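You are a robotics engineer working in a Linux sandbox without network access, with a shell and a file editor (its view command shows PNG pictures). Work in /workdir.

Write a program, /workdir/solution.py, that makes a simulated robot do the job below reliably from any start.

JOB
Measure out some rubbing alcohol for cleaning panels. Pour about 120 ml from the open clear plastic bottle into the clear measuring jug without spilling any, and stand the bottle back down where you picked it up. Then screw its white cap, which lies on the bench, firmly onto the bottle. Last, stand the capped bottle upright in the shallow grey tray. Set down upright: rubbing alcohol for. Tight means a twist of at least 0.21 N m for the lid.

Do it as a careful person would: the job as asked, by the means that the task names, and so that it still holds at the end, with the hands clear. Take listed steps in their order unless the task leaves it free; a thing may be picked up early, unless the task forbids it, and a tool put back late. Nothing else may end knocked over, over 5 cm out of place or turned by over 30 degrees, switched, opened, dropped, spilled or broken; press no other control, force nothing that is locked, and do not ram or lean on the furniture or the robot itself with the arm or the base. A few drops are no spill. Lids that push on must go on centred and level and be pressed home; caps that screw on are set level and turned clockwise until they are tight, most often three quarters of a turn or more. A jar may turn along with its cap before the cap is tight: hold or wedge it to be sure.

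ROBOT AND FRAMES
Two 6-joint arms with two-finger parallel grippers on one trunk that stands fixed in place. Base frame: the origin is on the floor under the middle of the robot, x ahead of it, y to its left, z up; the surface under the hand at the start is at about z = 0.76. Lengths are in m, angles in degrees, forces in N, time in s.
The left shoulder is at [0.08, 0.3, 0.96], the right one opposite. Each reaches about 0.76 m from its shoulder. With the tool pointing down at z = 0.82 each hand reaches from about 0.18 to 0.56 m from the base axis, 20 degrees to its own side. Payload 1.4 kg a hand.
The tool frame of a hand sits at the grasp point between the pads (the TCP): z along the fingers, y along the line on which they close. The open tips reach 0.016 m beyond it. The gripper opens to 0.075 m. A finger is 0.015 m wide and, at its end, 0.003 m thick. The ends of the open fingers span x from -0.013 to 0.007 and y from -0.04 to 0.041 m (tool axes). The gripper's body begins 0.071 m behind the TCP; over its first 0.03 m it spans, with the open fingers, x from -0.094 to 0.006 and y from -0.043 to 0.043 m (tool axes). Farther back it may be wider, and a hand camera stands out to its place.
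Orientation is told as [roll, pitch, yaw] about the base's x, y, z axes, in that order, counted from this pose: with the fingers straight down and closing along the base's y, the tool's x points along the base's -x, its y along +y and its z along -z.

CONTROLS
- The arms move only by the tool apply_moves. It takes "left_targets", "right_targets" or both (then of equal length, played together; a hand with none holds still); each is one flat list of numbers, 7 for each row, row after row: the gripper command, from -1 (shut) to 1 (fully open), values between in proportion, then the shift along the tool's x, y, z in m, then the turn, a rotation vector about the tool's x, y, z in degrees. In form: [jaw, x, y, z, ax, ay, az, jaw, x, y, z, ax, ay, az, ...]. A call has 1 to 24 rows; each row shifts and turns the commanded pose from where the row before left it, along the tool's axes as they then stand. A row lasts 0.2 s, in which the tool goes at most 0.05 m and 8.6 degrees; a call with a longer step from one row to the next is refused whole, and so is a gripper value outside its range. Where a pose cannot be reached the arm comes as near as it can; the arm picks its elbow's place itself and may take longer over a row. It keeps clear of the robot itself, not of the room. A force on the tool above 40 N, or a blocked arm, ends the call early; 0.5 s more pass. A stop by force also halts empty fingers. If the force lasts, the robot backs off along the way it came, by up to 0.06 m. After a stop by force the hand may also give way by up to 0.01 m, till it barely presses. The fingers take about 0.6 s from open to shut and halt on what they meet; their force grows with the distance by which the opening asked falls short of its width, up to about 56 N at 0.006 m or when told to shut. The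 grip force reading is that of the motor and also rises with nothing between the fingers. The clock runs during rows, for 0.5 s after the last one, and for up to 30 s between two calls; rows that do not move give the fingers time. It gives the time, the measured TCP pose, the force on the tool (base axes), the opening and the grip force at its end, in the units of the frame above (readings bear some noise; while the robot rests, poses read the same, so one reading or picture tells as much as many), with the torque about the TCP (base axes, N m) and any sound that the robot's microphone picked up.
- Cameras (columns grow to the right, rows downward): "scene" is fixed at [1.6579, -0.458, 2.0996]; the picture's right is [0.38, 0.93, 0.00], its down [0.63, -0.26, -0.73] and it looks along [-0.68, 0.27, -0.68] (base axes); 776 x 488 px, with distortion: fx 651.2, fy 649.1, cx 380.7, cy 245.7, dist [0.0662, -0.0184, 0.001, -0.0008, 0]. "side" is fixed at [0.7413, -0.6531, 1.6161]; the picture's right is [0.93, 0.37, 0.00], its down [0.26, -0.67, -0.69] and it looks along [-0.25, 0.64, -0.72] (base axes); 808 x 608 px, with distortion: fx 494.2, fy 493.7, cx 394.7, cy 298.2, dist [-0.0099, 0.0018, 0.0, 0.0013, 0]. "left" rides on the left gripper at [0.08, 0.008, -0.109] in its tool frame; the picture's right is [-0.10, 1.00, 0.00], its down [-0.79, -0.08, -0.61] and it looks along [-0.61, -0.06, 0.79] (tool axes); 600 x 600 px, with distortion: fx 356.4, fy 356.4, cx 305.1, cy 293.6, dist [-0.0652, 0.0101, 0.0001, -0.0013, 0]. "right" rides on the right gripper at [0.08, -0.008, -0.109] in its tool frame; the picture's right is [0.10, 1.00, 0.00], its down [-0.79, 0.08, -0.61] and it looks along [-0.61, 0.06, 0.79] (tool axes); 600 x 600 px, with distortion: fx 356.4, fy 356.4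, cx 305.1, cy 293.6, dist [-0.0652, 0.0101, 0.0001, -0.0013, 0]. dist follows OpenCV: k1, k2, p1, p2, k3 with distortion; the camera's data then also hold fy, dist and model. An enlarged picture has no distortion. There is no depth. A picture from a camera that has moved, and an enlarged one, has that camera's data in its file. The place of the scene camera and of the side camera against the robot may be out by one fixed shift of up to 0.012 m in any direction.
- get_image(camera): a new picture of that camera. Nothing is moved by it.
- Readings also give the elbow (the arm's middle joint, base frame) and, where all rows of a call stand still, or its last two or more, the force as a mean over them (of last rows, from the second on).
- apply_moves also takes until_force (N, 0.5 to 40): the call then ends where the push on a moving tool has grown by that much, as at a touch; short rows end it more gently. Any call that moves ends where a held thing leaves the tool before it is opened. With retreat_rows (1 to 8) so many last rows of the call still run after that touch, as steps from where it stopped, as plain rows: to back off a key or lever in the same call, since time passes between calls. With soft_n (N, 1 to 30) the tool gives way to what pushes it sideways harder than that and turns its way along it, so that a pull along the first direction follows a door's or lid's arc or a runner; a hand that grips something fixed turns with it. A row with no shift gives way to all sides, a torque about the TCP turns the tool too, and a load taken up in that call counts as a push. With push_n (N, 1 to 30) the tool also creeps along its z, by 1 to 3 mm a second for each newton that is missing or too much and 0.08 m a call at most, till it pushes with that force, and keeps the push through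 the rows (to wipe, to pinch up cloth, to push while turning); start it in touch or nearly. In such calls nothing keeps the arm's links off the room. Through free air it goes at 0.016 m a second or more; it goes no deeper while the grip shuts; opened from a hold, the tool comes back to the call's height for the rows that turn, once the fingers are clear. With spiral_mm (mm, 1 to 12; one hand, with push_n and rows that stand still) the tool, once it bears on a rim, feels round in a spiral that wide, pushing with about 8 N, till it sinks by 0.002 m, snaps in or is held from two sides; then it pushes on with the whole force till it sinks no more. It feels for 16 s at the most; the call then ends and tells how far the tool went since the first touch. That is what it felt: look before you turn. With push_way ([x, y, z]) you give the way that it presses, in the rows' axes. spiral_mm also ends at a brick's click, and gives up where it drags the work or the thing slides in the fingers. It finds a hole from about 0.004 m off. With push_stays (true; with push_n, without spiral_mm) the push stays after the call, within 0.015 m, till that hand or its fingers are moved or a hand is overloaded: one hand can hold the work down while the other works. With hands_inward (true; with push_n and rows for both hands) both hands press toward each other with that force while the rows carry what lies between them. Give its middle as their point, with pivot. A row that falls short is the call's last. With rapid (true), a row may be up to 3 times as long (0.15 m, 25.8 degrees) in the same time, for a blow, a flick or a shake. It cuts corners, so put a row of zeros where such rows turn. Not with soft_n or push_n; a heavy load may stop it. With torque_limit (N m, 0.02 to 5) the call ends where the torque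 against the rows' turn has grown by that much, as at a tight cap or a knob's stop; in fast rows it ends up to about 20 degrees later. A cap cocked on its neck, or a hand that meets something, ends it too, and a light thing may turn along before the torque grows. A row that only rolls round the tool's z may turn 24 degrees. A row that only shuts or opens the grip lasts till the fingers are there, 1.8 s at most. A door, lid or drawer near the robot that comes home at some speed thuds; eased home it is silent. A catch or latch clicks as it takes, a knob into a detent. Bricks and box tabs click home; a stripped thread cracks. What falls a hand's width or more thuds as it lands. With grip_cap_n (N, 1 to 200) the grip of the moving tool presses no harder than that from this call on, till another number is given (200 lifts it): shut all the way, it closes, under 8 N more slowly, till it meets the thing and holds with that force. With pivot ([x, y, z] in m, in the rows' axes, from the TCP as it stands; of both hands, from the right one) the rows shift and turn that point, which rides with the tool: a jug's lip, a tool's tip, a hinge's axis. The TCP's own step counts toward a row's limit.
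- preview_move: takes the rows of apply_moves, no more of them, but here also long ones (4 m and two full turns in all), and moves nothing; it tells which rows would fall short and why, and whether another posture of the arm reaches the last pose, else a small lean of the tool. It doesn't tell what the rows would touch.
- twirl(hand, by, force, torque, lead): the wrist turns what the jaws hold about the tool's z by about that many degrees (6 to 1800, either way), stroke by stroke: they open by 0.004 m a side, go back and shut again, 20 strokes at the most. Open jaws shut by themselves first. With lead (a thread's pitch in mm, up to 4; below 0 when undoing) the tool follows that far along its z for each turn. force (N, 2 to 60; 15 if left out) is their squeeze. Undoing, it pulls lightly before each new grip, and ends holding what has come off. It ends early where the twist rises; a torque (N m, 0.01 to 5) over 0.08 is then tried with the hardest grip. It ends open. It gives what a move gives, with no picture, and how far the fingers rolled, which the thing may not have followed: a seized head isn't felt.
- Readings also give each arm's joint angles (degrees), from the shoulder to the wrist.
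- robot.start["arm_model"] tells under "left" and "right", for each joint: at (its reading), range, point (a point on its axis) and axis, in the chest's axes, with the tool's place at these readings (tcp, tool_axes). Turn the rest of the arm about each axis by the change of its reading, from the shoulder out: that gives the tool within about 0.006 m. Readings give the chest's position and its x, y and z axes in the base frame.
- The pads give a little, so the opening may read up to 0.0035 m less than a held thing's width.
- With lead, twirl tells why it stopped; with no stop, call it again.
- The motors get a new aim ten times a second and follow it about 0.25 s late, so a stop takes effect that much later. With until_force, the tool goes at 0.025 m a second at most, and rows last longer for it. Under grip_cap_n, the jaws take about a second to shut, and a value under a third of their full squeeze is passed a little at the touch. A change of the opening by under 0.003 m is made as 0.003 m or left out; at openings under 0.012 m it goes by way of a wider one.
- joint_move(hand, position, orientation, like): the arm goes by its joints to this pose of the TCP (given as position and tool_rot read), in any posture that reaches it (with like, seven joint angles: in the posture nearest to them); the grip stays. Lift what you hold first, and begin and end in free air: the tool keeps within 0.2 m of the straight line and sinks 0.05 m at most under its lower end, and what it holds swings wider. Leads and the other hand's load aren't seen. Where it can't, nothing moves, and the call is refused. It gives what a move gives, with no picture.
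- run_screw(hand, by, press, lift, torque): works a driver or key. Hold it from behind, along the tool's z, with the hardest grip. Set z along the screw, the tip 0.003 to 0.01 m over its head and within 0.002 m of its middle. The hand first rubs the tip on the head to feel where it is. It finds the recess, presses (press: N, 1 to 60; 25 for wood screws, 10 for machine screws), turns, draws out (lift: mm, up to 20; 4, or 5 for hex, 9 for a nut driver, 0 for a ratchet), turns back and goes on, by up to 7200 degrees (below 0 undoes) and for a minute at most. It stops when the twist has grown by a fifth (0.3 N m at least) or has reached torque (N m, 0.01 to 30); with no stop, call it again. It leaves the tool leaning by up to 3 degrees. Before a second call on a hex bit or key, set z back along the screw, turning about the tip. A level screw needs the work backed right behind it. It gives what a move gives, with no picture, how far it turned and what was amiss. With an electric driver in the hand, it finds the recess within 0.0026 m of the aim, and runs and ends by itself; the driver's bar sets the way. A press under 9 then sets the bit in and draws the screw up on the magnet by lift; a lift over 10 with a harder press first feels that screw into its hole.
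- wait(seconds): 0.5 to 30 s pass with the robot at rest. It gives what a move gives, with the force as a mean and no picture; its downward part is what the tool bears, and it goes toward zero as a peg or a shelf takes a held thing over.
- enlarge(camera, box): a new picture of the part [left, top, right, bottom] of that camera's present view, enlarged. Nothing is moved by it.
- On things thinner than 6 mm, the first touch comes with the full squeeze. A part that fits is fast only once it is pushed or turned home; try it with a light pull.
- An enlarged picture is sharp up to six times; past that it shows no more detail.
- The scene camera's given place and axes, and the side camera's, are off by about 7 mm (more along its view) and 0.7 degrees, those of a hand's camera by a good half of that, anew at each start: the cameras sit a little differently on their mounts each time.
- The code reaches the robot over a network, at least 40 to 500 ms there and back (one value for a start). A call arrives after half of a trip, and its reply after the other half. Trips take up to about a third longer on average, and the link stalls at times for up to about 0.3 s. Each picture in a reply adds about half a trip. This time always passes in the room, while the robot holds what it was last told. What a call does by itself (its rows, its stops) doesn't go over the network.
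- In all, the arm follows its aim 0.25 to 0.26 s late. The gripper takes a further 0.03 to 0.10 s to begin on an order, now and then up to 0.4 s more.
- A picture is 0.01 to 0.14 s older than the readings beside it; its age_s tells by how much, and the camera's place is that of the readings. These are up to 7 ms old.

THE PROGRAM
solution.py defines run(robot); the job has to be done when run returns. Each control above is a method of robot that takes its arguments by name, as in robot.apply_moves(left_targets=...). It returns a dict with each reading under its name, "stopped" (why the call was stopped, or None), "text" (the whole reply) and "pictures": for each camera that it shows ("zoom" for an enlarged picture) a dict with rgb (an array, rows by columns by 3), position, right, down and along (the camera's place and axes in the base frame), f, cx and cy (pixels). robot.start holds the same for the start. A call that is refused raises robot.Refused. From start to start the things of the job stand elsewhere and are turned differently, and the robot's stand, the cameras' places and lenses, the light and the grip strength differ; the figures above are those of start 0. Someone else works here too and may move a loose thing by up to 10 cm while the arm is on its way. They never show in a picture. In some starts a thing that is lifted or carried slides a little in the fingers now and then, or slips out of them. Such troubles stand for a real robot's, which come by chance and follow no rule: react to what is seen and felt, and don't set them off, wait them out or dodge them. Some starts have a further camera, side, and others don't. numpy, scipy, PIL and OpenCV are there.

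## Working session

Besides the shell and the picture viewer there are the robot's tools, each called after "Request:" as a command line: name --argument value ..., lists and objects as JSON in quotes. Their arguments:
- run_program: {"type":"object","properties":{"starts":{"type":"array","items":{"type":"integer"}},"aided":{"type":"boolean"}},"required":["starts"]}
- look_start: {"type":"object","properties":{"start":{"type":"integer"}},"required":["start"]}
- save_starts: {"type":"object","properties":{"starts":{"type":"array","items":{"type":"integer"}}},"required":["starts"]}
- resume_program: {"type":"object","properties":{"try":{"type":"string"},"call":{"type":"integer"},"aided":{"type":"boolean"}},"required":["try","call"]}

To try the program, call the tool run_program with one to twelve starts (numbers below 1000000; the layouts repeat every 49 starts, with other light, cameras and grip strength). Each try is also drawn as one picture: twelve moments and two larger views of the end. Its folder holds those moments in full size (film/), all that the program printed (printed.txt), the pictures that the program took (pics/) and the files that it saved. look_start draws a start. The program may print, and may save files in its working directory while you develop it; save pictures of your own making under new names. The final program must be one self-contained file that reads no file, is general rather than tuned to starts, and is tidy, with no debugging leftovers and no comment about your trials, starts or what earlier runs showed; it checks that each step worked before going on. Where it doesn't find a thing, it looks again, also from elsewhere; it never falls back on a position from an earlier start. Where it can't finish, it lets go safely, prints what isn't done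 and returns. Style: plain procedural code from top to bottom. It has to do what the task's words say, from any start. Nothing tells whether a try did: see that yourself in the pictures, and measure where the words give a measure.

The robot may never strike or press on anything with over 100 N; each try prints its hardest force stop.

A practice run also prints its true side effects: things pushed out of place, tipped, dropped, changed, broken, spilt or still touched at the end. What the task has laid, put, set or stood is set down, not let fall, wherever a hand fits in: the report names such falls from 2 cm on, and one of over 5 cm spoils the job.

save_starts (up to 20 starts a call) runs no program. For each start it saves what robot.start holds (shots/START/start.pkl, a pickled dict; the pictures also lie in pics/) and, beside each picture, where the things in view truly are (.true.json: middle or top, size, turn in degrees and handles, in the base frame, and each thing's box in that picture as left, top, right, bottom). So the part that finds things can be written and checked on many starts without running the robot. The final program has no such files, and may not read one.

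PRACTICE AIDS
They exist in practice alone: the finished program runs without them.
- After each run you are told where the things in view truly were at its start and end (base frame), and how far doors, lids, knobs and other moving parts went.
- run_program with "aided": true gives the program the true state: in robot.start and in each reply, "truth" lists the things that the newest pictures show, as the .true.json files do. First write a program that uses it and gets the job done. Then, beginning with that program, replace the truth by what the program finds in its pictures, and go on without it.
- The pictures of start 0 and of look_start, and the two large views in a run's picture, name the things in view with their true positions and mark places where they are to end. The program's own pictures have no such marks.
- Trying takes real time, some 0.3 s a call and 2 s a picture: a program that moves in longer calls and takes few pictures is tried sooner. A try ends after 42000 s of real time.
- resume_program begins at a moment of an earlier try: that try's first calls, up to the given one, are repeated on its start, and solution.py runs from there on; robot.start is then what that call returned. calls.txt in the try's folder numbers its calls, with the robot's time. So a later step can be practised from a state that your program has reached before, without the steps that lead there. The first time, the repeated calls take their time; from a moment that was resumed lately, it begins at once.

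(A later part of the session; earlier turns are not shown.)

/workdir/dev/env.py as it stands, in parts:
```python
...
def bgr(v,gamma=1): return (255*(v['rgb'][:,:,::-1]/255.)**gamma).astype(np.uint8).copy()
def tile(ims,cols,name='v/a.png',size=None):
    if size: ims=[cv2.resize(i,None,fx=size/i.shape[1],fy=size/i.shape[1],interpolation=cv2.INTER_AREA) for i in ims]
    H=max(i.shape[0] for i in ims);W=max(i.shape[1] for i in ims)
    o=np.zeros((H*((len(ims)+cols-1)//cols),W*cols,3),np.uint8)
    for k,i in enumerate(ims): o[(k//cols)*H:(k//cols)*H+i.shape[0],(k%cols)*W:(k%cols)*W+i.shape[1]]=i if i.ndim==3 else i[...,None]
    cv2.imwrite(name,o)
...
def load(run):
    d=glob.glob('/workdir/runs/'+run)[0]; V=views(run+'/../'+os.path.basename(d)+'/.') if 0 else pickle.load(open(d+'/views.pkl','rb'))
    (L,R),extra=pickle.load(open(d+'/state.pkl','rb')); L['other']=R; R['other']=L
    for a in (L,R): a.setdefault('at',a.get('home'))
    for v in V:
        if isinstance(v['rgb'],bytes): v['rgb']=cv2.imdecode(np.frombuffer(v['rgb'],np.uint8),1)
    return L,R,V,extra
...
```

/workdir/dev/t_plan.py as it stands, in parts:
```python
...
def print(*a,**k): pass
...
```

```bash
cd /workdir && cat parts/f_survey.py parts/g_grasp.py
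```

```text
# ---------------------------------------------------------------- looking round

# Poses of the left hand (TCP, azimuth, pitch, roll) from which the bench is surveyed; the right hand mirrors them.
SURVEYS = [[((0.36, 0.30, 1.05), 0, 70, 0), ((0.42, 0.42, 1.04), 15, 65, 60),
            ((0.46, 0.10, 1.04), -30, 55, -60), ((0.38, 0.14, 1.04), -35, 62, 0)],
           [((0.50, 0.36, 1.02), 5, 55, 0), ((0.50, 0.20, 1.02), -25, 58, 0), ((0.40, 0.02, 1.04), -55, 52, 0)]]
# How each thing is looked at: height of the point aimed at, elevations, least distance, angle off the camera's axis.
SIGHTS = {"bottle": (0.08, (40, 30, 50, 22), 0.30, 20), "cap": (0.008, (48, 38, 30), 0.24, 20),
          "jug": (0.02, (22, 26), 0.42, 27), "tray": (0.0, (42, 32, 25), 0.46, 18)}


def holder_of(arms, name):
    return next((arm for arm in arms if arm["held"] and arm["held"]["name"] == name), None)


def survey(arms, room, names):
    """Look for those of these things whose places aren't known, with the cameras of the empty hands."""
    views = []
    for poses in SURVEYS:
        missing = [name for name in names if name not in room and not holder_of(arms, name)]
        if not missing:
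            return
        for arm in (arm for arm in arms if arm["held"] is None):
            side, first = arm["side"], not arm["levelled"]
            own = []
            for p, azimuth, pitch, roll in poses:
                goal = joints_for(arm, (np.array(p) * [1, side, 1], aim(azimuth * side, pitch, roll * side)))
                if goal is not None and clearance(arm, room, [goal]) > 0.03:
                    go(arm, room, goal)
                    own.append(look_at_bench(arm))
            if first:
                fit_mount(arm, own)
            views += [place_view(arm, view) for view in own]
            rest(arm, room)
        for name in missing:
            place = find(views, name) if views else None
            if place:
                room[name] = place


def sight(arm, room, q, name, point):
    """By how much the line from the hand's camera to a point of a thing passes all else."""
    line = balls_between(camera_at(arm, true_pose(arm, q))[0], point, 0.0, 0.008)
    return room_round(line, room, robot_balls(arm["other"]), name)


def viewing_posture(arm, room, name):
    """A posture from which the hand's camera has a free sight of a thing."""
    height, elevations, least, off_axis = SIGHTS[name]
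    target = room[name]["foot"] + height * UP
    radial = bearing(target - arm["points"][0])

    def options():
        for distance in least + np.arange(0, 0.25, 0.04):
            for elevation in elevations:
                for azimuth in radial + arm["side"] * np.array([0, -12, 12, -25, 25, -40, 40]):
                    R = aim(azimuth, elevation + 37.7 - off_axis)
                    C = target - distance * aim(azimuth, elevation)[:, 2]
                    q = joints_for(arm, (C - R @ arm["mount"][0], R), spare=5)
                    if q is not None:
                        yield min(clearance(arm, room, [q]) - 0.02, sight(arm, room, q, name, target + 0.015 * UP)), q

    posture = first_good(options(), 0.03, 0.0)
    if posture is None:
        raise Setback(f"the {arm['hand']} hand finds no place from which to see the {name}")
    return posture


def still_there(arm, room, name):
    """Whether a thing in sight stands where it stood. Its place is brought up to date."""
    before = room.pop(name)
    place = find([look_at_bench(arm)], name, before)
    if place is None:
        raise Setback(f"the {name} is not where it was")
    stayed = np.linalg.norm(place["foot"] - before["foot"]) < 0.02
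    room[name] = {**place, "azimuth": before["azimuth"]} if stayed and name == "jug" else place
    return stayed


def look_up(arm, room, name):
    """Go and look at a thing, and follow it if it has been moved."""
    for _ in range(3):
        go(arm, room, viewing_posture(arm, room, name))
        if still_there(arm, room, name):
            return
    del room[name]
    raise Setback(f"the {name} is not where it was")


# ---------------------------------------------------------------- picking up and setting down
# A grip, and likewise arm["held"], is the foot and the axis of a round thing in the tool's axes.

def grip_of(pitch, height, depth):
    """The grip with the TCP so high over a thing's foot and so far beyond its axis."""
    R = aim(0, pitch)
    return {"foot": R.T @ [-depth, 0, -height], "axis": R.T @ UP}


GRIPS = {"bottle": [grip_of(22, 0.072, 0.006), grip_of(17, 0.08, 0.006), grip_of(27, 0.076, 0.002)],
         "cap": [grip_of(50, 0.0215, -0.005), grip_of(44, 0.022, -0.005)]}
# How each thing is picked up: its width, the jaws' opening, and where the hand halts to look, behind
# and above the grasp.
PICKS = {"bottle": (0.062, JAW, 0.075, 0.015), "cap": (0.032, 0.055, 0.02, 0.035)}
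SQUEEZE = 25                        # N
CARRY = 0.04                        # how far a thing is lifted off the bench
FAN = np.array([0, 10, -10, 20, -20, 30, -30, 40, -40, 50, -50, 60, -60, 75, -75])  # azimuths off the radial one
FINE = [0.004, 0.002, 0.0012, 0.001, 0.0008, 0.0006, 0.0005]    # reaches for enlarged views


def holding_pose(grip, azimuth, foot, axis=UP):
    """The pose of a hand that points to an azimuth and has a thing in this grip, at this foot and along this axis."""
    R = aim(azimuth, 0)
    R = swing(UP, axis) @ swing(R @ grip["axis"], UP) @ R
    return foot - R @ grip["foot"], R


def held_place(arm):
    p, R = pose_now(arm)
    return p + R @ arm["held"]["foot"], R @ arm["held"]["axis"]


def note_held(arm, foot, axis):
    p, R = pose_now(arm)
    arm["held"].update(foot=R.T @ (foot - p), axis=R.T @ axis)


def see_near(arm, name, foot, axis, spans):
    """The foot and axis of the bottle or the cap right before the hand's camera, or None."""
    for widen in (1.0, 1.5):
        if name == "cap":
            view, reaches = look_closely(arm, foot + 0.008 * axis, 0.04), FINE
        else:
            view, reaches = look(arm), [0.006, 0.004, 0.003, 0.002, 0.0015, 0.001, 0.001]
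        *seen, score = fit_outline(view, "near " + name, foot, axis, widen * np.array(spans), reaches)
        if score > SURE["near " + name]:
            return seen
    return None


def see_standing(arm, name, foot, span):
    """The exact foot of a thing that should stand before the hand's camera."""
    seen = see_near(arm, name, foot, UP, [span, span, 0.003, 0, 0])
    if seen is None or np.linalg.norm(seen[0] - foot) > 0.02:
        raise Setback(f"the {name} does not stand where the hand expects it")
    return seen[0]


def check_held(arm):
    """See how the thing now lies in the fingers."""
    seen = see_near(arm, arm["held"]["name"], *held_place(arm), [0.002, 0.008, 0.016, 0.02, 0.16])
    if seen:
        note_held(arm, *seen)


def front_pose(name, grip, azimuth, foot):
    behind, above = PICKS[name][2:]
    return holding_pose(grip, azimuth, foot - behind * heading(azimuth) + above * UP)


def grasp_postures(arm, name, grip, azimuth, foot):
    front, grasp = front_pose(name, grip, azimuth, foot), holding_pose(grip, azimuth, foot)
    return postures_along(arm, [front, *blend(front, grasp, 0.03), holding_pose(grip, azimuth, foot + CARRY * UP)], spare=4)


def grasps(arm, room, name):
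    """The grips and azimuths with which the hand can reach a thing, each with its clearance."""
    foot = room[name]["foot"]
    for grip in GRIPS[name]:
        for azimuth in bearing(foot - arm["points"][0]) + FAN:
            way = grasp_postures(arm, name, grip, azimuth, foot)
            if way and all(sight(arm, room, q, name, foot + SIGHTS[name][0] / 2 * UP) > 0 for q in way[:-1]):
                yield clearance(arm, room, way, name), (grip, azimuth)


def plan_grasp(arm, room, name):
    return first_good(grasps(arm, room, name), 0.016, 0.003)


def take_hold(arm, room, name, grip, azimuth):
    """Close the hand on a thing where it stands."""
    (width, opening), foot = PICKS[name][:2], room[name]["foot"]
    set_jaw(arm, opening)
    go_to(arm, room, front_pose(name, grip, azimuth, foot))
    foot = see_standing(arm, name, foot, 0.7 * width)
    settle(arm, front_pose(name, grip, azimuth, foot), 0.002)
    move(arm, holding_pose(grip, azimuth, foot), 0.01)
    settle(arm, holding_pose(grip, azimuth, foot))
    foot = see_standing(arm, name, foot, 0.008)
    settle(arm, holding_pose(grip, azimuth, foot))
    if np.linalg.norm(pose_now(arm)[0] - holding_pose(grip, azimuth, foot)[0]) > 0.007:
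        raise Setback(f"the {arm['hand']} hand does not get round the {name}")
    free_lead = lead_now(arm)
    set_jaw(arm, 0, grip_cap_n=SQUEEZE)
    if not width - 0.007 < gap(arm) < width + 0.003:
        raise Setback(f"the fingers did not close on the {name}")
    stood = np.r_[foot[:2], room.pop(name)["foot"][2]]
    arm["held"] = {"name": name, "width": width, "free_lead": free_lead, "stood": stood, "lifted": False}
    note_held(arm, foot, UP)


def pick_up(arm, room, name):
    """Take a thing off the bench."""
    look_up(arm, room, name)
    plan = plan_grasp(arm, room, name)
    if plan is None:
        raise Setback(f"the {arm['hand']} hand cannot get at the {name}")
    take_hold(arm, room, name, *plan)
    held = arm["held"]
    held["lifted"] = True
    for height in (0.025, CARRY):
        move(arm, holding_pose(held, plan[1], held["stood"] + height * UP), 0.008)
    check_held(arm)


def spots_round(middle):
    return [middle] + [middle + r * heading(a) for r in (0.02, 0.04, 0.06) for a in range(0, 360, 30)]


def plan_put(arm, room, name, grip, spots):
    """One of these spots at which the hand can set a thing down and back out, and the azimuth for it; or None."""
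    def options():
        for foot, off in sorted(product(spots, FAN), key=lambda pair: np.linalg.norm(pair[0] - spots[0]) + abs(pair[1]) / 1200):
            azimuth = bearing(foot - arm["points"][0]) + off
            shifts = (0.06 * (UP - heading(azimuth)), CARRY * UP, 0)
            way = postures_along(arm, [holding_pose(grip, azimuth, foot + shift) for shift in shifts], spare=4)
            if way:
                loaded = {**arm, "held": {**grip, "name": name}}
                yield min(clearance({**arm, "held": None}, room, way, name), clearance(loaded, room, way[1:2], name)), (foot, azimuth)

    return first_good(options(), 0.018, 0.003)


def bring_over(arm, room, spots):
    """Take what the hand holds over one of these spots. Returns the spot and the hand's azimuth."""
    plan = plan_put(arm, room, arm["held"]["name"], arm["held"], spots)
    if plan is None:
        raise Setback(f"the {arm['hand']} hand has no room to set the {arm['held']['name']} down")
    go_to(arm, room, holding_pose(arm["held"], plan[1], plan[0] + CARRY * UP))
    return plan


def let_go(arm, room):
    """Open the hand round a thing that stands, back out, and see that it still stands."""
    name, foot = arm["held"]["name"], np.r_[held_place(arm)[0][:2], arm["held"]["stood"][2]]
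    arm["held"], room[name] = None, {"foot": foot, "azimuth": 0.0}
    set_jaw(arm, PICKS[name][1])
    back_out(arm, room, name)
    room[name]["foot"][:2] = see_standing(arm, name, foot, 0.01)[:2]
    rest(arm, room)


def unload(arm, pose):
    """Command a pose with the lead of the empty hand, so that the hand will stay still when it opens."""
    q = joints_for(arm, pose, joints_now(arm), 0.5)
    if q is None:
        raise Setback(f"the {arm['hand']} hand cannot reach where it has to go")
    command(arm, joint_line(arm, arm["sent"], q + arm["held"]["free_lead"], 0.005, 1.0))


def set_down(arm, room, foot, azimuth):
    """Lower what the hand holds onto the spot under it, until the hand stays behind its command, and let go."""
    held = arm["held"]
    check_held(arm)
    near = holding_pose(held, azimuth, foot + 0.008 * UP)
    move(arm, near, 0.008)
    settle(arm, near, 0.002)
    move(arm, holding_pose(held, azimuth, foot), 0.004)
    for depth in np.arange(0.002, 0.025, 0.004):
        unload(arm, holding_pose(held, azimuth, foot - depth * UP))
        stands, axis = held_place(arm)
        if stands[2] > foot[2] - depth + 0.003:
            break
    if stands[2] > foot[2] + 0.015 or angle_between(axis, UP) > 8:
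        raise Setback(f"the {held['name']} does not stand yet")
    unload(arm, holding_pose(held, azimuth, stands - 0.002 * UP))
    held["stood"] = foot
    let_go(arm, room)


def pick_bottle_for(arms, room, spots):
    """Pick the bottle up with a hand that can also set it down at one of these spots. Returns that arm."""
    for arm in arms[::-1]:
        plan = arm["held"] is None and plan_grasp(arm, room, "bottle")
        if plan and plan_put(arm, room, "bottle", plan[0], spots):
            pick_up(arm, room, "bottle")
            return arm
    raise Setback("neither hand can take the bottle to where it has to go")


def carry_bottle(arms, room, spot):
    arm = holder_of(arms, "bottle") or pick_bottle_for(arms, room, [spot])
    set_down(arm, room, *bring_over(arm, room, [spot]))
```

```bash
cd /workdir && cat parts/i_cap.py parts/j_run.py; cat dev/x_log.py dev/x_dry.py; cat dev/show.sh dev/lg.py dev/env.py dev/sub.py
```

```text
# ---------------------------------------------------------------- capping
# One hand holds the bottle where it stands between the arms; the other faces it and turns the cap in strokes.

STEADYING_GRIP = grip_of(15, 0.088, -0.003)     # keeps the holder's fingers out of the capper's way
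STROKE = 45                                     # degrees
TWIST = 0.3                                     # N m


def stroke_start(capper, holder_azimuth):
    return holder_azimuth - 154 * capper["side"] + STROKE / 2


def plan_station(capper, room):
    """A spot for the bottle, and the holder's azimuth, at which both hands can do their parts; or None.

    Spot and holder keep to the strip of the bench in which the things stand, for that is known to be free.
    """
    holder, stands = capper["other"], room["bottle"]["foot"]
    near = sorted(place["foot"][0] for place in room.values())[1] - 0.05
    far = max(place["foot"][0] for name, place in room.items() if name != "tray")
    spots = [np.array([x, y, BENCH]) for x in np.arange(near, far, 0.02) for y in np.arange(-0.16, 0.17, 0.02)]
    fixed = {name: room[name] for name in ("jug", "tray")}

    def options():
        for spot in [stands, *sorted(spots, key=lambda spot: np.linalg.norm(spot - stands))]:
            body = balls_between(spot + 0.045 * UP, spot + 0.13 * UP, 0.031)
            if spot is not stands and room_round(body, room, robot_balls(holder), "bottle") < 0.025:
                continue
            there = {**room, "bottle": {"foot": spot, "azimuth": 0.0}}
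            for azimuth in capper["side"] * np.array([90, 100, 80, 110, 70]):
                if (spot - 0.2 * heading(azimuth))[0] > far + 0.01:
                    continue
                holding = grasp_postures(holder, "bottle", STEADYING_GRIP, azimuth, spot)
                turning = holding and postures_along(capper, [
                    holding_pose(GRIPS["cap"][0], stroke_start(capper, azimuth) - turned, spot + height * UP)
                    for turned, height in ((0, LIP + 0.04), (0, CAP_HOME), (STROKE + 3, CAP_HOME))], spare=4)
                if turning and turning[-1][2] > 42 < turning[1][2]:
                    clear = min(clearance(holder, fixed, holding), clearance(capper, fixed, turning))
                    if clear > 0.008 and "cap" in room:
                        clear = min(clear, max((each[0] for each in grasps(capper, there, "cap")), default=0))
                    yield clear, (spot, azimuth)

    return first_good(options(), 0.011, 0.008)


def see_cap(capper, foot, axis):
    """Find the cap, and under it the neck, with the capper's camera.

    Returns the cap's foot and axis, its offset from the bottle's axis and its height over the bottle's foot.
    """
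    bottle, upright = held_place(capper["other"])
    view = look_closely(capper, (foot + bottle + LIP * upright) / 2, 0.042)
    foot, axis, cap_score = fit_outline(view, "near cap", foot, axis, [0.006, 0.006, 0.006, 0.04, 0.12], FINE)
    rims = np.array([0.017 * heading(a) + z * UP for a in range(0, 360, 15) for z in (-0.0003, 0.016)])
    cv2.fillConvexPoly(view["free"], cv2.convexHull(project(view, foot + rims @ swing(UP, axis).T).astype(np.int32)), 0)
    bottle, _, neck_score = fit_outline(view, "neck", bottle, upright, [0.008, 0.008, 0.005, 0, 0], FINE)
    if cap_score < SURE["near cap"] or neck_score < SURE["neck"]:
        raise Setback("the cap or the bottle's neck is not where the hand expects it")
    note_held(capper["other"], bottle, upright)
    height = (foot - bottle) @ upright
    return foot, axis, foot - bottle - height * upright, height


def over_neck(capper, grip, azimuth, height):
    foot, axis = held_place(capper["other"])
    return holding_pose(grip, azimuth, foot + height * axis, axis)


def swivel(capper, degrees, step, sink=0.0, **options):
    """Turn the hand about the bottle's axis, counterclockwise from above. Returns whether it met a stop."""
    (p, R), (foot, axis) = pose_now(capper), held_place(capper["other"])
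    parts = np.linspace(0, 1, int(np.ceil(abs(degrees) / step)) + 2)[1:]
    return follow(capper, [(foot + turn(axis, degrees * k) @ (p - foot) - sink * k * axis, turn(axis, degrees * k) @ R)
                           for k in parts], **options)


def hand_azimuth(arm):
    return bearing(np.cross(pose_now(arm)[1][:, 1], UP))


def is_seated(capper, foot, axis):
    """Whether the cap, looked for at this place, has sunk onto the neck and is level."""
    upright = held_place(capper["other"])[1]
    foot, axis, offset, height = see_cap(capper, foot, axis)
    seated = height < CAP_HOME + 0.006 and np.linalg.norm(offset) < 0.006 and angle_between(axis, upright) < 6
    if seated:
        note_held(capper["other"], foot - CAP_HOME * upright, upright)
    return seated


def seat_cap(capper, azimuth, nudge):
    """Set the cap level on the neck, aiming so far beyond its middle. If it does not sink on, lift it off again."""
    held, seated = capper["held"], False
    beyond = nudge * heading(azimuth)

    def aimed(height):
        p, R = over_neck(capper, held, azimuth, height)
        return p + beyond, R

    for height in (0.016, 0.005, 0.005, 0.005):
        settle(capper, aimed(LIP + height), 0.0008)
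        foot, axis, offset, _ = see_cap(capper, *held_place(capper))
        note_held(capper, foot, axis)
        if height < 0.01 and np.linalg.norm(offset - beyond) < 0.0013:
            break
    try:
        for height in (LIP + 0.002, LIP - 0.001, LIP - 0.005, CAP_HOME):
            move(capper, aimed(height), 0.002)
        seated = is_seated(capper, *held_place(capper))
        if not seated:
            p, R = pose_now(capper)
            follow(capper, [(p + 0.0002 * min(k, 6 * (28 - k)) * heading(40 * k), R) for k in range(1, 29)])
            seated = is_seated(capper, *held_place(capper))
    finally:
        if not seated and capper["held"]:
            p, R = pose_now(capper)
            move(capper, (p + 0.03 * UP, R), 0.004)
    return seated


def tighten(capper, azimuth):
    """Turn the cap clockwise, stroke by stroke, until it has stopped the hand twice running."""
    stops = 0
    for _ in range(20):
        command(capper, joint_line(capper, capper["sent"], capper["sent"] - 0.6 * lead_now(capper), 0.004, 1.0))
        set_jaw(capper, 0.05)
        swivel(capper, azimuth - hand_azimuth(capper), 7)
        foot, upright = held_place(capper["other"])
        if not is_seated(capper, foot + CAP_HOME * upright, upright):
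            raise Setback("the cap does not sit level on the neck")
        if stops == 2:
            return
        settle(capper, over_neck(capper, GRIPS["cap"][0], azimuth, CAP_HOME), 0.0015)
        set_jaw(capper, 0, grip_cap_n=32)
        if abs(gap(capper) - 0.031) > 0.003:
            raise Setback("the fingers did not close on the cap")
        stops = stops + 1 if swivel(capper, -STROKE, 3, 0.001, torque_limit=TWIST) else 0
    raise Setback("the cap does not get tight")


def plan_capping(arms, room):
    """Which hand is to turn the cap, whether it has to pick it up before the bottle is moved, and the station."""
    for capper in arms:
        plan = plan_station(capper, room)
        if plan:
            return capper, False, *plan
        if "cap" in room and plan_grasp(capper, room, "cap"):
            plan = plan_station(capper, {name: place for name, place in room.items() if name != "cap"})
            if plan:
                return capper, True, *plan
    raise Setback("the hands have no room to screw the cap on")


def screw_cap(arms, room, job):
    """Screw the cap onto the bottle."""
    if "tight" in job:
        return
    capper, cap_first, spot, holder_azimuth = plan_capping(arms, room)
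    holder, azimuth = capper["other"], stroke_start(capper, holder_azimuth)
    if cap_first:
        pick_up(capper, room, "cap")
        rest(capper, room)
    if np.linalg.norm(spot - room["bottle"]["foot"]) > 0.001:
        carry_bottle(arms, room, spot)
    if "cap" in room:
        pick_up(capper, room, "cap")
    grip = capper["held"] or GRIPS["cap"][0]
    go_to(capper, room, holding_pose(grip, azimuth, room["bottle"]["foot"] + (LIP + 0.035) * UP))
    take_hold(holder, room, "bottle", STEADYING_GRIP, holder_azimuth)
    if capper["held"] is None:
        move(capper, over_neck(capper, grip, azimuth, LIP))
    else:
        check_held(capper)
        if not any(seat_cap(capper, azimuth, nudge) for nudge in (0.0, 0.003, -0.003, 0.0)):
            raise Setback("the cap does not go onto the neck")
        capper["held"] = None
        job["loose"].remove("cap")
        swivel(capper, -STROKE, 3, 0.002, torque_limit=TWIST)
    tighten(capper, azimuth)
    job["tight"] = True
    back_out(capper, room, None)
    rest(capper, room)
    let_go(holder, room)


# ---------------------------------------------------------------- the tray, and the job as a whole

def tray_spots(room):
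    return spots_round(room["tray"]["foot"] + TRAY_FLOOR * UP)


def stand_in_tray(arms, room, job):
    """Stand the capped bottle in the tray."""
    arm = pick_bottle_for(arms, room, tray_spots(room))
    watcher = arm["other"]
    for _ in range(3):
        plan = bring_over(arm, room, tray_spots(room))
        go(watcher, room, viewing_posture(watcher, room, "tray"))
        stayed = still_there(watcher, room, "tray")
        rest(watcher, room)
        if stayed:
            return set_down(arm, room, *plan)
    raise Setback("the tray does not stay where it is")


def rise(arms):
    """Lift both hands clear of whatever stands on the bench."""
    for arm in arms:
        p = pose_now(arm)[0]
        above = (np.r_[p[:2], BENCH + 0.275], aim(bearing(p - arm["points"][0]), 62))
        play(arm, joint_line(arm, joints_now(arm), joints_for(arm, above)))


def regroup(arms, room, job):
    """Take the empty hands out of the way, and put down whatever is held where it stood."""
    for arm in sorted(arms, key=lambda arm: bool(arm["held"])):
        if arm["held"] is None:
            set_jaw(arm, JAW)
            if pose_now(arm)[0][2] < BENCH + 0.22:
                back_out(arm, room, None)
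            rest(arm, room)
        elif not arm["held"]["lifted"]:
            let_go(arm, room)
    for arm in arms:
        if arm["held"]:
            survey(arms, room, job["loose"])
            set_down(arm, room, *bring_over(arm, room, spots_round(arm["held"]["stood"])))


def carry_out(step, words, arms, room, job):
    """Do a step. After a setback, clear the hands, look round and begin it again. Returns whether it is done."""
    for attempt in range(8):
        try:
            if attempt:
                regroup(arms, room, job)
            survey(arms, room, job["loose"])
            for name in job["loose"]:
                if name not in room and not holder_of(arms, name):
                    raise Setback(f"the {name} is nowhere to be seen")
            step(arms, room, job)
            return True
        except (Setback, arms[0]["robot"].Refused) as setback:
            print(f"While {words}: {setback}.")
    return False


def run(robot):
    arms = [make_arm(robot, "left"), make_arm(robot, "right")]
    arms[0]["other"], arms[1]["other"] = arms[1], arms[0]
    room, job = {}, {"loose": list(POSTS)}
    steps = [(pour, "pouring 120 ml into the jug"), (stand_back, "standing the bottle back"),
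             (screw_cap, "screwing the cap on"), (stand_in_tray, "standing the bottle in the tray")]
    rise(arms)
    while steps and carry_out(*steps[0], arms, room, job):
        del steps[0]
    if not steps:
        print("The job is done.")
        return
    try:
        regroup(arms, room, job)
    except (Setback, robot.Refused) as setback:
        print(f"While clearing the hands: {setback}.")
    print("Not done:", "; ".join(words for _, words in steps) + ".")


# ---- dev logging
import pickle, sys, time
cv2.setNumThreads(1)
np.set_printoptions(precision=4,suppress=True,linewidth=220)
_print=print; LOGF=open('log.txt','w')
def print(*a):
    _print(*a,file=LOGF,flush=True)
    if str(a[0]).startswith(('While','Not ','The ','About','  MOVED','  SHORT')): _print(*a)
VIEWS=[]; FITS=[]; ARMS={}; TRACE=[]; T0=time.time()
def tr(arm):
    return {t['name'][:3]:t for t in arm['reply'].get('truth',[]) if 'centre' in t and t['name'][:4] in ('rubb','lid','meas','tray')}
def brief(arm):
    T=tr(arm); return ' '.join('%s%s/%s/%d'%(k[0].upper(),np.array(T[k]['centre']),T[k]['tilt'],T[k]['yaw']) for k in ('rub','lid') if k in T)
def stack(n=5):
    f=sys._getframe(2); o=[]
    while f and len(o)<n:
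        nm=f.f_code.co_name
        if nm in('run','_run','carry_out'): break
        if not nm.startswith('<') and nm not in('look_closely','wrapped'): o.append(nm)
        f=f.f_back
    return o
_look=look
def look(arm,box=None):
    v=_look(arm,box); ARMS[arm['hand']]=arm
    v['tag']='<'.join(stack(4)); v['truth']=tr(arm); v['pose']=pose_now(arm); v['i']=len(VIEWS); v['held']=arm['held'] and dict(arm['held']); VIEWS.append(v)
    for o in VIEWS[:-15]: o.pop('shades',0)
    return v
_fit=fit_outline
def fit_outline(view,name,foot,axis,spans,reaches):
    r=_fit(view,name,foot,axis,spans,reaches)
    FITS.append(dict(i=view['i'],name=name,foot=foot,axis=axis,spans=spans,reaches=reaches,out=r))
    print('  fit',view['i'],name,view['tag'],ARMS[view['hand']]['reply']['t'],'d',((r[0]-foot)*1000).round(1),'lean %.1f'%angle_between(r[1],axis),'sc %.2f'%r[2]); return r
_find=find
def find(views,name,near=None):
    r=_find(views,name,near); T=tr(ARMS[views[-1]['hand']]); k={'bottle':'rub','cap':'lid','jug':'mea','tray':'tra'}[name]
    e=''
    if r and k in T:
        c=np.array(T[k]['centre'])-(.014*heading(T[k]['yaw']) if k=='mea' else 0); e='err %s'%((r['foot']-c)[:2]*1000).round()
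    print('  find',name,len(views),r and r['foot'],e,'moved %.0f'%(1000*np.linalg.norm(r['foot']-near['foot'])) if r and near else ''); return r
_take=take_reply; LAST={}
def take_reply(arm,reply):
    arm['reply']=reply; T=tr(arm); ARMS[arm['hand']]=arm
    TRACE.append((reply['t'],arm['hand'],stack(4),{k:v for k,v in reply.items() if k not in('pictures','text')},arm['sent'].copy(),{a['hand']:(pose_now({**a,'reply':reply}),a['held'] and a['held']['name']) for a in (arm,arm['other'])}))
    if reply['stopped']: print('  STOP',reply['t'],stack(4),reply['stopped'])
    if 'short' in reply['text']: print('  SHORT',reply['t'],stack(4),[l for l in reply['text'].split(chr(10)) if 'short' in l][0][:200])
    for k in reply:
        if 'sound' in k or 'hear' in k: print('  SOUND',reply['t'],reply[k])
    holding={a['held']['name'][:3].replace('bot','rub').replace('cap','lid'):a for a in (arm,arm['other']) if a['held'] and 'foot' in a['held']}
    for k,t in T.items():
        c=np.array(t['centre'])
        if k in holding:
            p,R=pose_now({**holding[k],'reply':reply}); c=R.T@(c-p); key=k+holding[k]['hand']
            for o in [o for o in LAST if o.startswith(k) and o!=key]: del LAST[o]
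            if key in LAST and np.linalg.norm(c-LAST[key])>.004: print('  SLID',reply['t'],k,((c-LAST[key])*1000).round(),stack(4))
            LAST[key]=c
        else:
            for o in [o for o in LAST if o.startswith(k) and o!=k]: del LAST[o]
            if k in LAST and np.linalg.norm(c-LAST[k])>.004 and not (k=='lid' and c[2]>.85): print('  MOVED',reply['t'],k,((c-LAST[k])*1000).round(),t['tilt'],stack(5))
            LAST[k]=c
    return _take(arm,reply)
def logged(name,show=lambda a,r:''):
    f=globals()[name]
    def wrapped(*a,**k):
        r=f(*a,**k); arm=a[0] if isinstance(a[0],dict) else a[0][0]; h=arm['hand']; rp=arm['reply']
        print(name,h[0],'t',rp['t'],'(%d)'%(time.time()-T0),show(a,r),brief(arm),'gap',gap(arm),rp[h+'_finger_force']); return r
    globals()[name]=wrapped
for n in ('take_hold','pick_up','set_down','back_out','tighten','pour','regroup','stand_easy','stand_in_tray'): logged(n)
logged('seat_cap',lambda a,r:str(r))
logged('unload',lambda a,r:'foot %s'%held_place(a[0])[0])
logged('plan_capping',lambda a,r:'%s first %s %s az %s'%(r[0]['hand'],*r[1:]))
logged('bring_over',lambda a,r:'%s az %.0f'%r)
logged('set_jaw',lambda a,r:'%.3f p %s'%(a[1],pose_now(a[0])[0]))
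logged('swivel',lambda a,r:'%.0f az %.0f stop %s tq %s %s'%(a[1],hand_azimuth(a[0]),r,a[0]['reply'][a[0]['hand']+'_torque'][2],a[0]['reply'][a[0]['other']['hand']+'_torque'][2]))
logged('see_cap',lambda a,r:'off %.1f h %.1f lean %.1f'%(np.linalg.norm(r[2])*1000,r[3]*1000,angle_between(r[1],held_place(a[0]['other'])[1])))
logged('tilt_bottle',lambda a,r:'%.0f -> %.1f'%(a[3],angle_between(held_place(a[0])[1],UP)))
_laj=look_at_jug
def look_at_jug(w,g):
    r=_laj(w,g); print('  jug',VIEWS[-1]['i'],'%.1f'%r); VIEWS[-1]['gauge']=(g['empty']['i'],g['foot']); return r
_run=run
def run(robot):
    try: _run(robot)
    except Exception as e:
        import traceback; traceback.print_exc(file=LOGF); LOGF.flush(); _print('CRASH',repr(e),[f.name for f in traceback.extract_tb(e.__traceback__)])
    finally:
        for v in VIEWS:
            v.pop('shades',0); v['rgb']=cv2.imencode('.jpg',v['rgb'],[1,97])[1].tobytes(); v['free']=cv2.imencode('.png',v['free'])[1].tobytes()
        pickle.dump((VIEWS,FITS,TRACE,{h:{k:v for k,v in a.items() if k not in('robot','other','reply')} for h,a in ARMS.items()}),open('log.pkl','wb'))
def let_flow(arm,jug,way,gauge,volume,tilt):
    tilt_bottle(arm,jug,way,66,16); return 66
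def look_at_jug(w,g): return 120
#!/bin/bash
# show.sh run from to : compact log between sim times
cd /workdir; python3 - "$@" <<'P'
import sys,re,glob
run,a,b=sys.argv[1],float(sys.argv[2]),float(sys.argv[3]); t=0
skip=sys.argv[4].split(',') if len(sys.argv)>4 else []
for l in open(glob.glob('runs/'+run)[0]+'/log.txt'):
    m=re.search(r' t ([\d.]+) ',l) or re.search(r'(?:STOP|SLID|MOVED|SHORT|SOUND) ([\d.]+)',l) or re.search(r' ([\d.]+) d \[',l)
    if m: t=float(m.group(1))
    if a<=t<=b and not any(l.strip().startswith(s) for s in skip):
        l=re.sub(r'(?<![\d])0\.(?=\d)','.',re.sub(r' \(\d+\)','',l.rstrip())); l=re.sub(r' +',' ',l).replace('[ ','[').replace(' ]',']').replace('see_near<','').replace("'command', 'play', ",'').replace('<screw_cap','').replace("'",'').replace(' gap','')
        print(l[:170])
P
exec(open('/workdir/dev/env.py').read())
def loadlog(run,decode=True):
    d=glob.glob('/workdir/runs/'+run)[0]
    V,F,T,A=pickle.load(open(d+'/log.pkl','rb'))
    for a in A.values(): a.setdefault('at',a.get('home'))
    if decode:
        for v in V:
            v['rgb']=cv2.imdecode(np.frombuffer(v['rgb'],np.uint8),1); v['free']=cv2.imdecode(np.frombuffer(v['free'],np.uint8),0)
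    return V,F,T,A
def tru(reply,k):
    for t in reply.get('truth',[]):
        if t['name'].startswith(k) and 'centre' in t: return t
import sys,glob,pickle,json,time,os
for f in sorted(glob.glob('/workdir/parts/*.py')): exec(compile(open(f).read(),f,'exec'))
np.set_printoptions(precision=4,suppress=True,linewidth=200)
def views(run):
    V=pickle.load(open(glob.glob('/workdir/runs/'+run+'*')[0]+'/views.pkl','rb'))
    for v in V:
        if isinstance(v['rgb'],bytes): v['rgb']=cv2.imdecode(np.frombuffer(v['rgb'],np.uint8),1)
    return V
def draw(im,uv,col,sc=1):
    if np.abs(uv).max()<4000: cv2.polylines(im,[np.round(((uv+.5)*sc-.5)*16).astype(np.int32)],False,col,1,cv2.LINE_AA,4)
def dots(im,uv,col,sc=1,r=1):
    for u in np.reshape(uv,(-1,2)):
        if np.abs(u).max()<4000: cv2.circle(im,tuple(np.round(((u+.5)*sc-.5)*16).astype(int)),r*16,col,-1,cv2.LINE_AA,4)
def circ(c,r,n=64):
    t=np.linspace(0,2*np.pi,n)
    return np.c_[c[0]+r*np.cos(t),c[1]+r*np.sin(t),np.full(n,c[2])]
def bgr(v,gamma=1): return (255*(v['rgb'][:,:,::-1]/255.)**gamma).astype(np.uint8).copy()
def tile(ims,cols,name='v/a.png',size=None):
    if size: ims=[cv2.resize(i,None,fx=size/i.shape[1],fy=size/i.shape[1],interpolation=cv2.INTER_AREA) for i in ims]
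    H=max(i.shape[0] for i in ims);W=max(i.shape[1] for i in ims)
    o=np.zeros((H*((len(ims)+cols-1)//cols),W*cols,3),np.uint8)
    for k,i in enumerate(ims): o[(k//cols)*H:(k//cols)*H+i.shape[0],(k%cols)*W:(k%cols)*W+i.shape[1]]=i if i.ndim==3 else i[...,None]
    cv2.imwrite(name,o)
class Rb: pass
def fake(s):
    rb=Rb(); rb.start=pickle.load(open(f'/workdir/shots/{s}/start.pkl','rb'))
    L,R=make_arm(rb,'left'),make_arm(rb,'right'); L['other']=R; R['other']=L
    return L,R
def true_things(s):
    return {t['name'][:4].strip():t for t in json.load(open(f'/workdir/shots/{s%49}/pics/000_scene.true.json'))['things'] if 'centre' in t and 'size' in t}
def load(run):
    d=glob.glob('/workdir/runs/'+run)[0]; V=views(run+'/../'+os.path.basename(d)+'/.') if 0 else pickle.load(open(d+'/views.pkl','rb'))
    (L,R),extra=pickle.load(open(d+'/state.pkl','rb')); L['other']=R; R['other']=L
    for a in (L,R): a.setdefault('at',a.get('home'))
    for v in V:
        if isinstance(v['rgb'],bytes): v['rgb']=cv2.imdecode(np.frombuffer(v['rgb'],np.uint8),1)
    return L,R,V,extra
def feet(T):
    f=lambda n:np.r_[T[n]['centre'][:2],BENCH]
    return {'bottle':f('rubb'),'cap':f('lid'),'jug':f('meas')-.014*heading(T['meas']['yaw']),'tray':f('tray')}
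S13=[1,4,10,11,19,22,31,35,40,46,56,57]
def show_outline(im,v,outline,base,axis=UP,col=(0,255,0),sc=1):
    dots(im,project(v,outline_edges(v,outline,base[None],axis[None])[0][0]),col,sc)
def sub(f,a,b):
    f='/workdir/parts/'+f if '/' not in f else f
    s=open(f).read(); assert s.count(a)==1,(f,a,s.count(a)); open(f,'w').write(s.replace(a,b))
def between(f,a,b,new):
    f='/workdir/parts/'+f if '/' not in f else f
    s=open(f).read(); i=s.index(a); j=s.index(b,i) if b else len(s); open(f,'w').write(s[:i]+new+s[j:])
```

```bash
cd /workdir && cat dev/plan_all.sh && (time bash dev/plan_all.sh > v/plan.txt 2>&1); grep -c . v/plan.txt; grep '!!!!' v/plan.txt | cut -c1-200 | head -20; tail -3 v/plan.txt | cut -c1-250
```

```text
cd /workdir; export OMP_NUM_THREADS=1 OPENBLAS_NUM_THREADS=1; (timeout 550 python3 dev/t_plan.py $(seq 0 2 48) > /tmp/p0 &  timeout 550 python3 dev/t_plan.py $(seq 1 2 48) > /tmp/p1; wait); sort -n /tmp/p0 /tmp/p1 | sed 's/\[[LR][bc]\] //g' | cut -c1-200
49
46 Sl (0.52,0.06) d44 a100 1s T40/-30/c19 e69 9s
47 Sl (0.53,0.02) d161 a100 2s T40/+0/c19 e57 10s
48 Sl (0.43,0.03) d0 a90 0s T40/+40/c19 e87 9s
real	4m50.568s
user	8m38.635s
sys	0m0.376s
```

```bash
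cd /workdir && cat > /tmp/t.py <<'E'
exec(open('/workdir/dev/lg.py').read())
for s in (109,113,116):
    e,G=pickle.load(open(f'v/g_019_start{s}.pkl','rb'))
    print(s,len(G),type(e['rgb']),e.keys())
    print(e['truth'].get('mea'))
    print(G[0].get('gauge'))
E
python3 /tmp/t.py; ls runs | tail -30; grep -n "jug\|tilt_bottle" runs/019_start109/log.txt | cut -c1-110 | head -70
```

```text
109 6 <class 'numpy.ndarray'> dict_keys(['rgb', 'f', 'fy', 'cx', 'cy', 'dist', 'C', 'A', 'q', 'hand', 'offset', 'crop', 'free', 'tag', 'truth', 'pose', 'i', 'held'])
{'name': 'measuring jug', 'centre': [0.583, 0.266, 0.832], 'size': [0.173, 0.12, 0.145], 'yaw': -50.0, 'tilt': 0, 'foot_top_z': [0.76, 0.905], 'handles': [[0.636, 0.205, 0.84]]}
(15, array([0.5758, 0.2774, 0.761 ]))
113 12 <class 'numpy.ndarray'> dict_keys(['rgb', 'f', 'fy', 'cx', 'cy', 'dist', 'C', 'A', 'q', 'hand', 'offset', 'crop', 'free', 'tag', 'truth', 'pose', 'i', 'held'])
{'name': 'measuring jug', 'centre': [0.495, 0.401, 0.832], 'size': [0.173, 0.12, 0.145], 'yaw': -107.0, 'tilt': 0, 'foot_top_z': [0.76, 0.905], 'handles': [[0.471, 0.324, 0.84]]}
(15, array([0.4993, 0.4152, 0.7604]))
116 5 <class 'numpy.ndarray'> dict_keys(['rgb', 'f', 'fy', 'cx', 'cy', 'dist', 'C', 'A', 'q', 'hand', 'offset', 'crop', 'free', 'tag', 'truth', 'pose', 'i', 'held'])
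{'name': 'measuring jug', 'centre': [0.398, 0.164, 0.832], 'size': [0.173, 0.12, 0.145], 'yaw': -68.0, 'tilt': 0, 'foot_top_z': [0.76, 0.905], 'handles': [[0.428, 0.09, 0.84]]}
(15, array([0.3932, 0.1729, 0.7626]))
015_start1
015_start22
016_start0
017_start0
017_start1
017_start22
018_start0
018_start1
019_start100
019_start105
019_start108
019_start109
019_start113
019_start116
019_start117
019_start120
019_start132
019_start133
019_start138
019_start144
021_start0
022_start105
022_start109
022_start113
022_start117
023_start0
024_start105
024_start109
024_start113
024_start117
3:  find jug 8 [0.576  0.2795 0.76  ] err [2. 3.] 
14:  find jug 1 [0.5749 0.2798 0.76  ] err [1. 3.] moved 1
16:tilt_bottle l t 125.7 (727) 60 -> 57.3 R[0.571 0.316 0.997]/57/27 L[ 0.58  -0.08   0.768]/0/-90 gap 0.0575 
18:  fit 15 jug foot make_gauge<pour 158.4 d [ 0.9 -2.4  1. ] lean 0.0 sc 0.34
19:  jug 16 0.0
20:  jug 17 0.0
21:  jug 18 0.0
22:tilt_bottle l t 167.8 (1252) 92 -> 91.5 R[0.557 0.358 0.959]/92/12 L[ 0.58  -0.08   0.768]/0/-90 gap 0.0575
23:  jug 19 93.2
24:  jug 20 95.1
25:  jug 21 95.1
26:tilt_bottle l t 206.4 (2087) 94 -> 95.0 R[0.558 0.361 0.967]/95/10 L[ 0.58  -0.08   0.768]/0/-90 gap 0.0573
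27:  jug 22 100.7
28:  jug 23 110.2
29:tilt_bottle l t 210.2 (2213) 50 -> 52.3 R[0.57  0.302 0.986]/53/29 L[ 0.58  -0.08   0.768]/0/-90 gap 0.0573
30:  jug 24 119.6
31:tilt_bottle l t 217.2 (2240) 0 -> 0.5 R[0.574 0.279 1.015]/1/40 L[ 0.58  -0.08   0.768]/0/-90 gap 0.0573 21
32:About 120 ml are in the jug.
```

```bash
cd /workdir && cat > /tmp/t.py <<'E'
exec(open('/workdir/dev/lg.py').read())
ims=[]
for s in (109,113,116):
    e,G=pickle.load(open(f'v/g_019_start{s}.pkl','rb'))
    print(s,e['rgb'].shape,e['f'],e['C'],G[0]['gauge'][1])
    for v in (e,G[-1]): ims.append(bgr(v))
tile(ims,2,size=640)
E
python3 /tmp/t.py; ls runs/019_start109 runs/019_start109/film; cat runs/019_start109/*.txt | grep -i "ml\|spil\|liquid" | head
```

```text
109 (600, 600, 3) 1414.4 [ 0.3179 -0.0121  0.9401] [0.5758 0.2774 0.761 ]
113 (600, 600, 3) 1439.3 [0.2961 0.0818 0.9426] [0.4993 0.4152 0.7604]
116 (600, 600, 3) 1429.7 [ 0.1696 -0.1437  0.9377] [0.3932 0.1729 0.7626]
runs/019_start109:
calls.txt
film
film.png
log.pkl
log.txt
pics
printed.txt
solution.py

runs/019_start109/film:
00_0s.png
01_21s.png
02_46s.png
03_92s.png
04_114s.png
05_158s.png
06_204s.png
07_245s.png
08_291s.png
09_346s.png
10_425s.png
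11_480s.png
About 120 ml are in the jug.
About 120 ml are in the jug.
```

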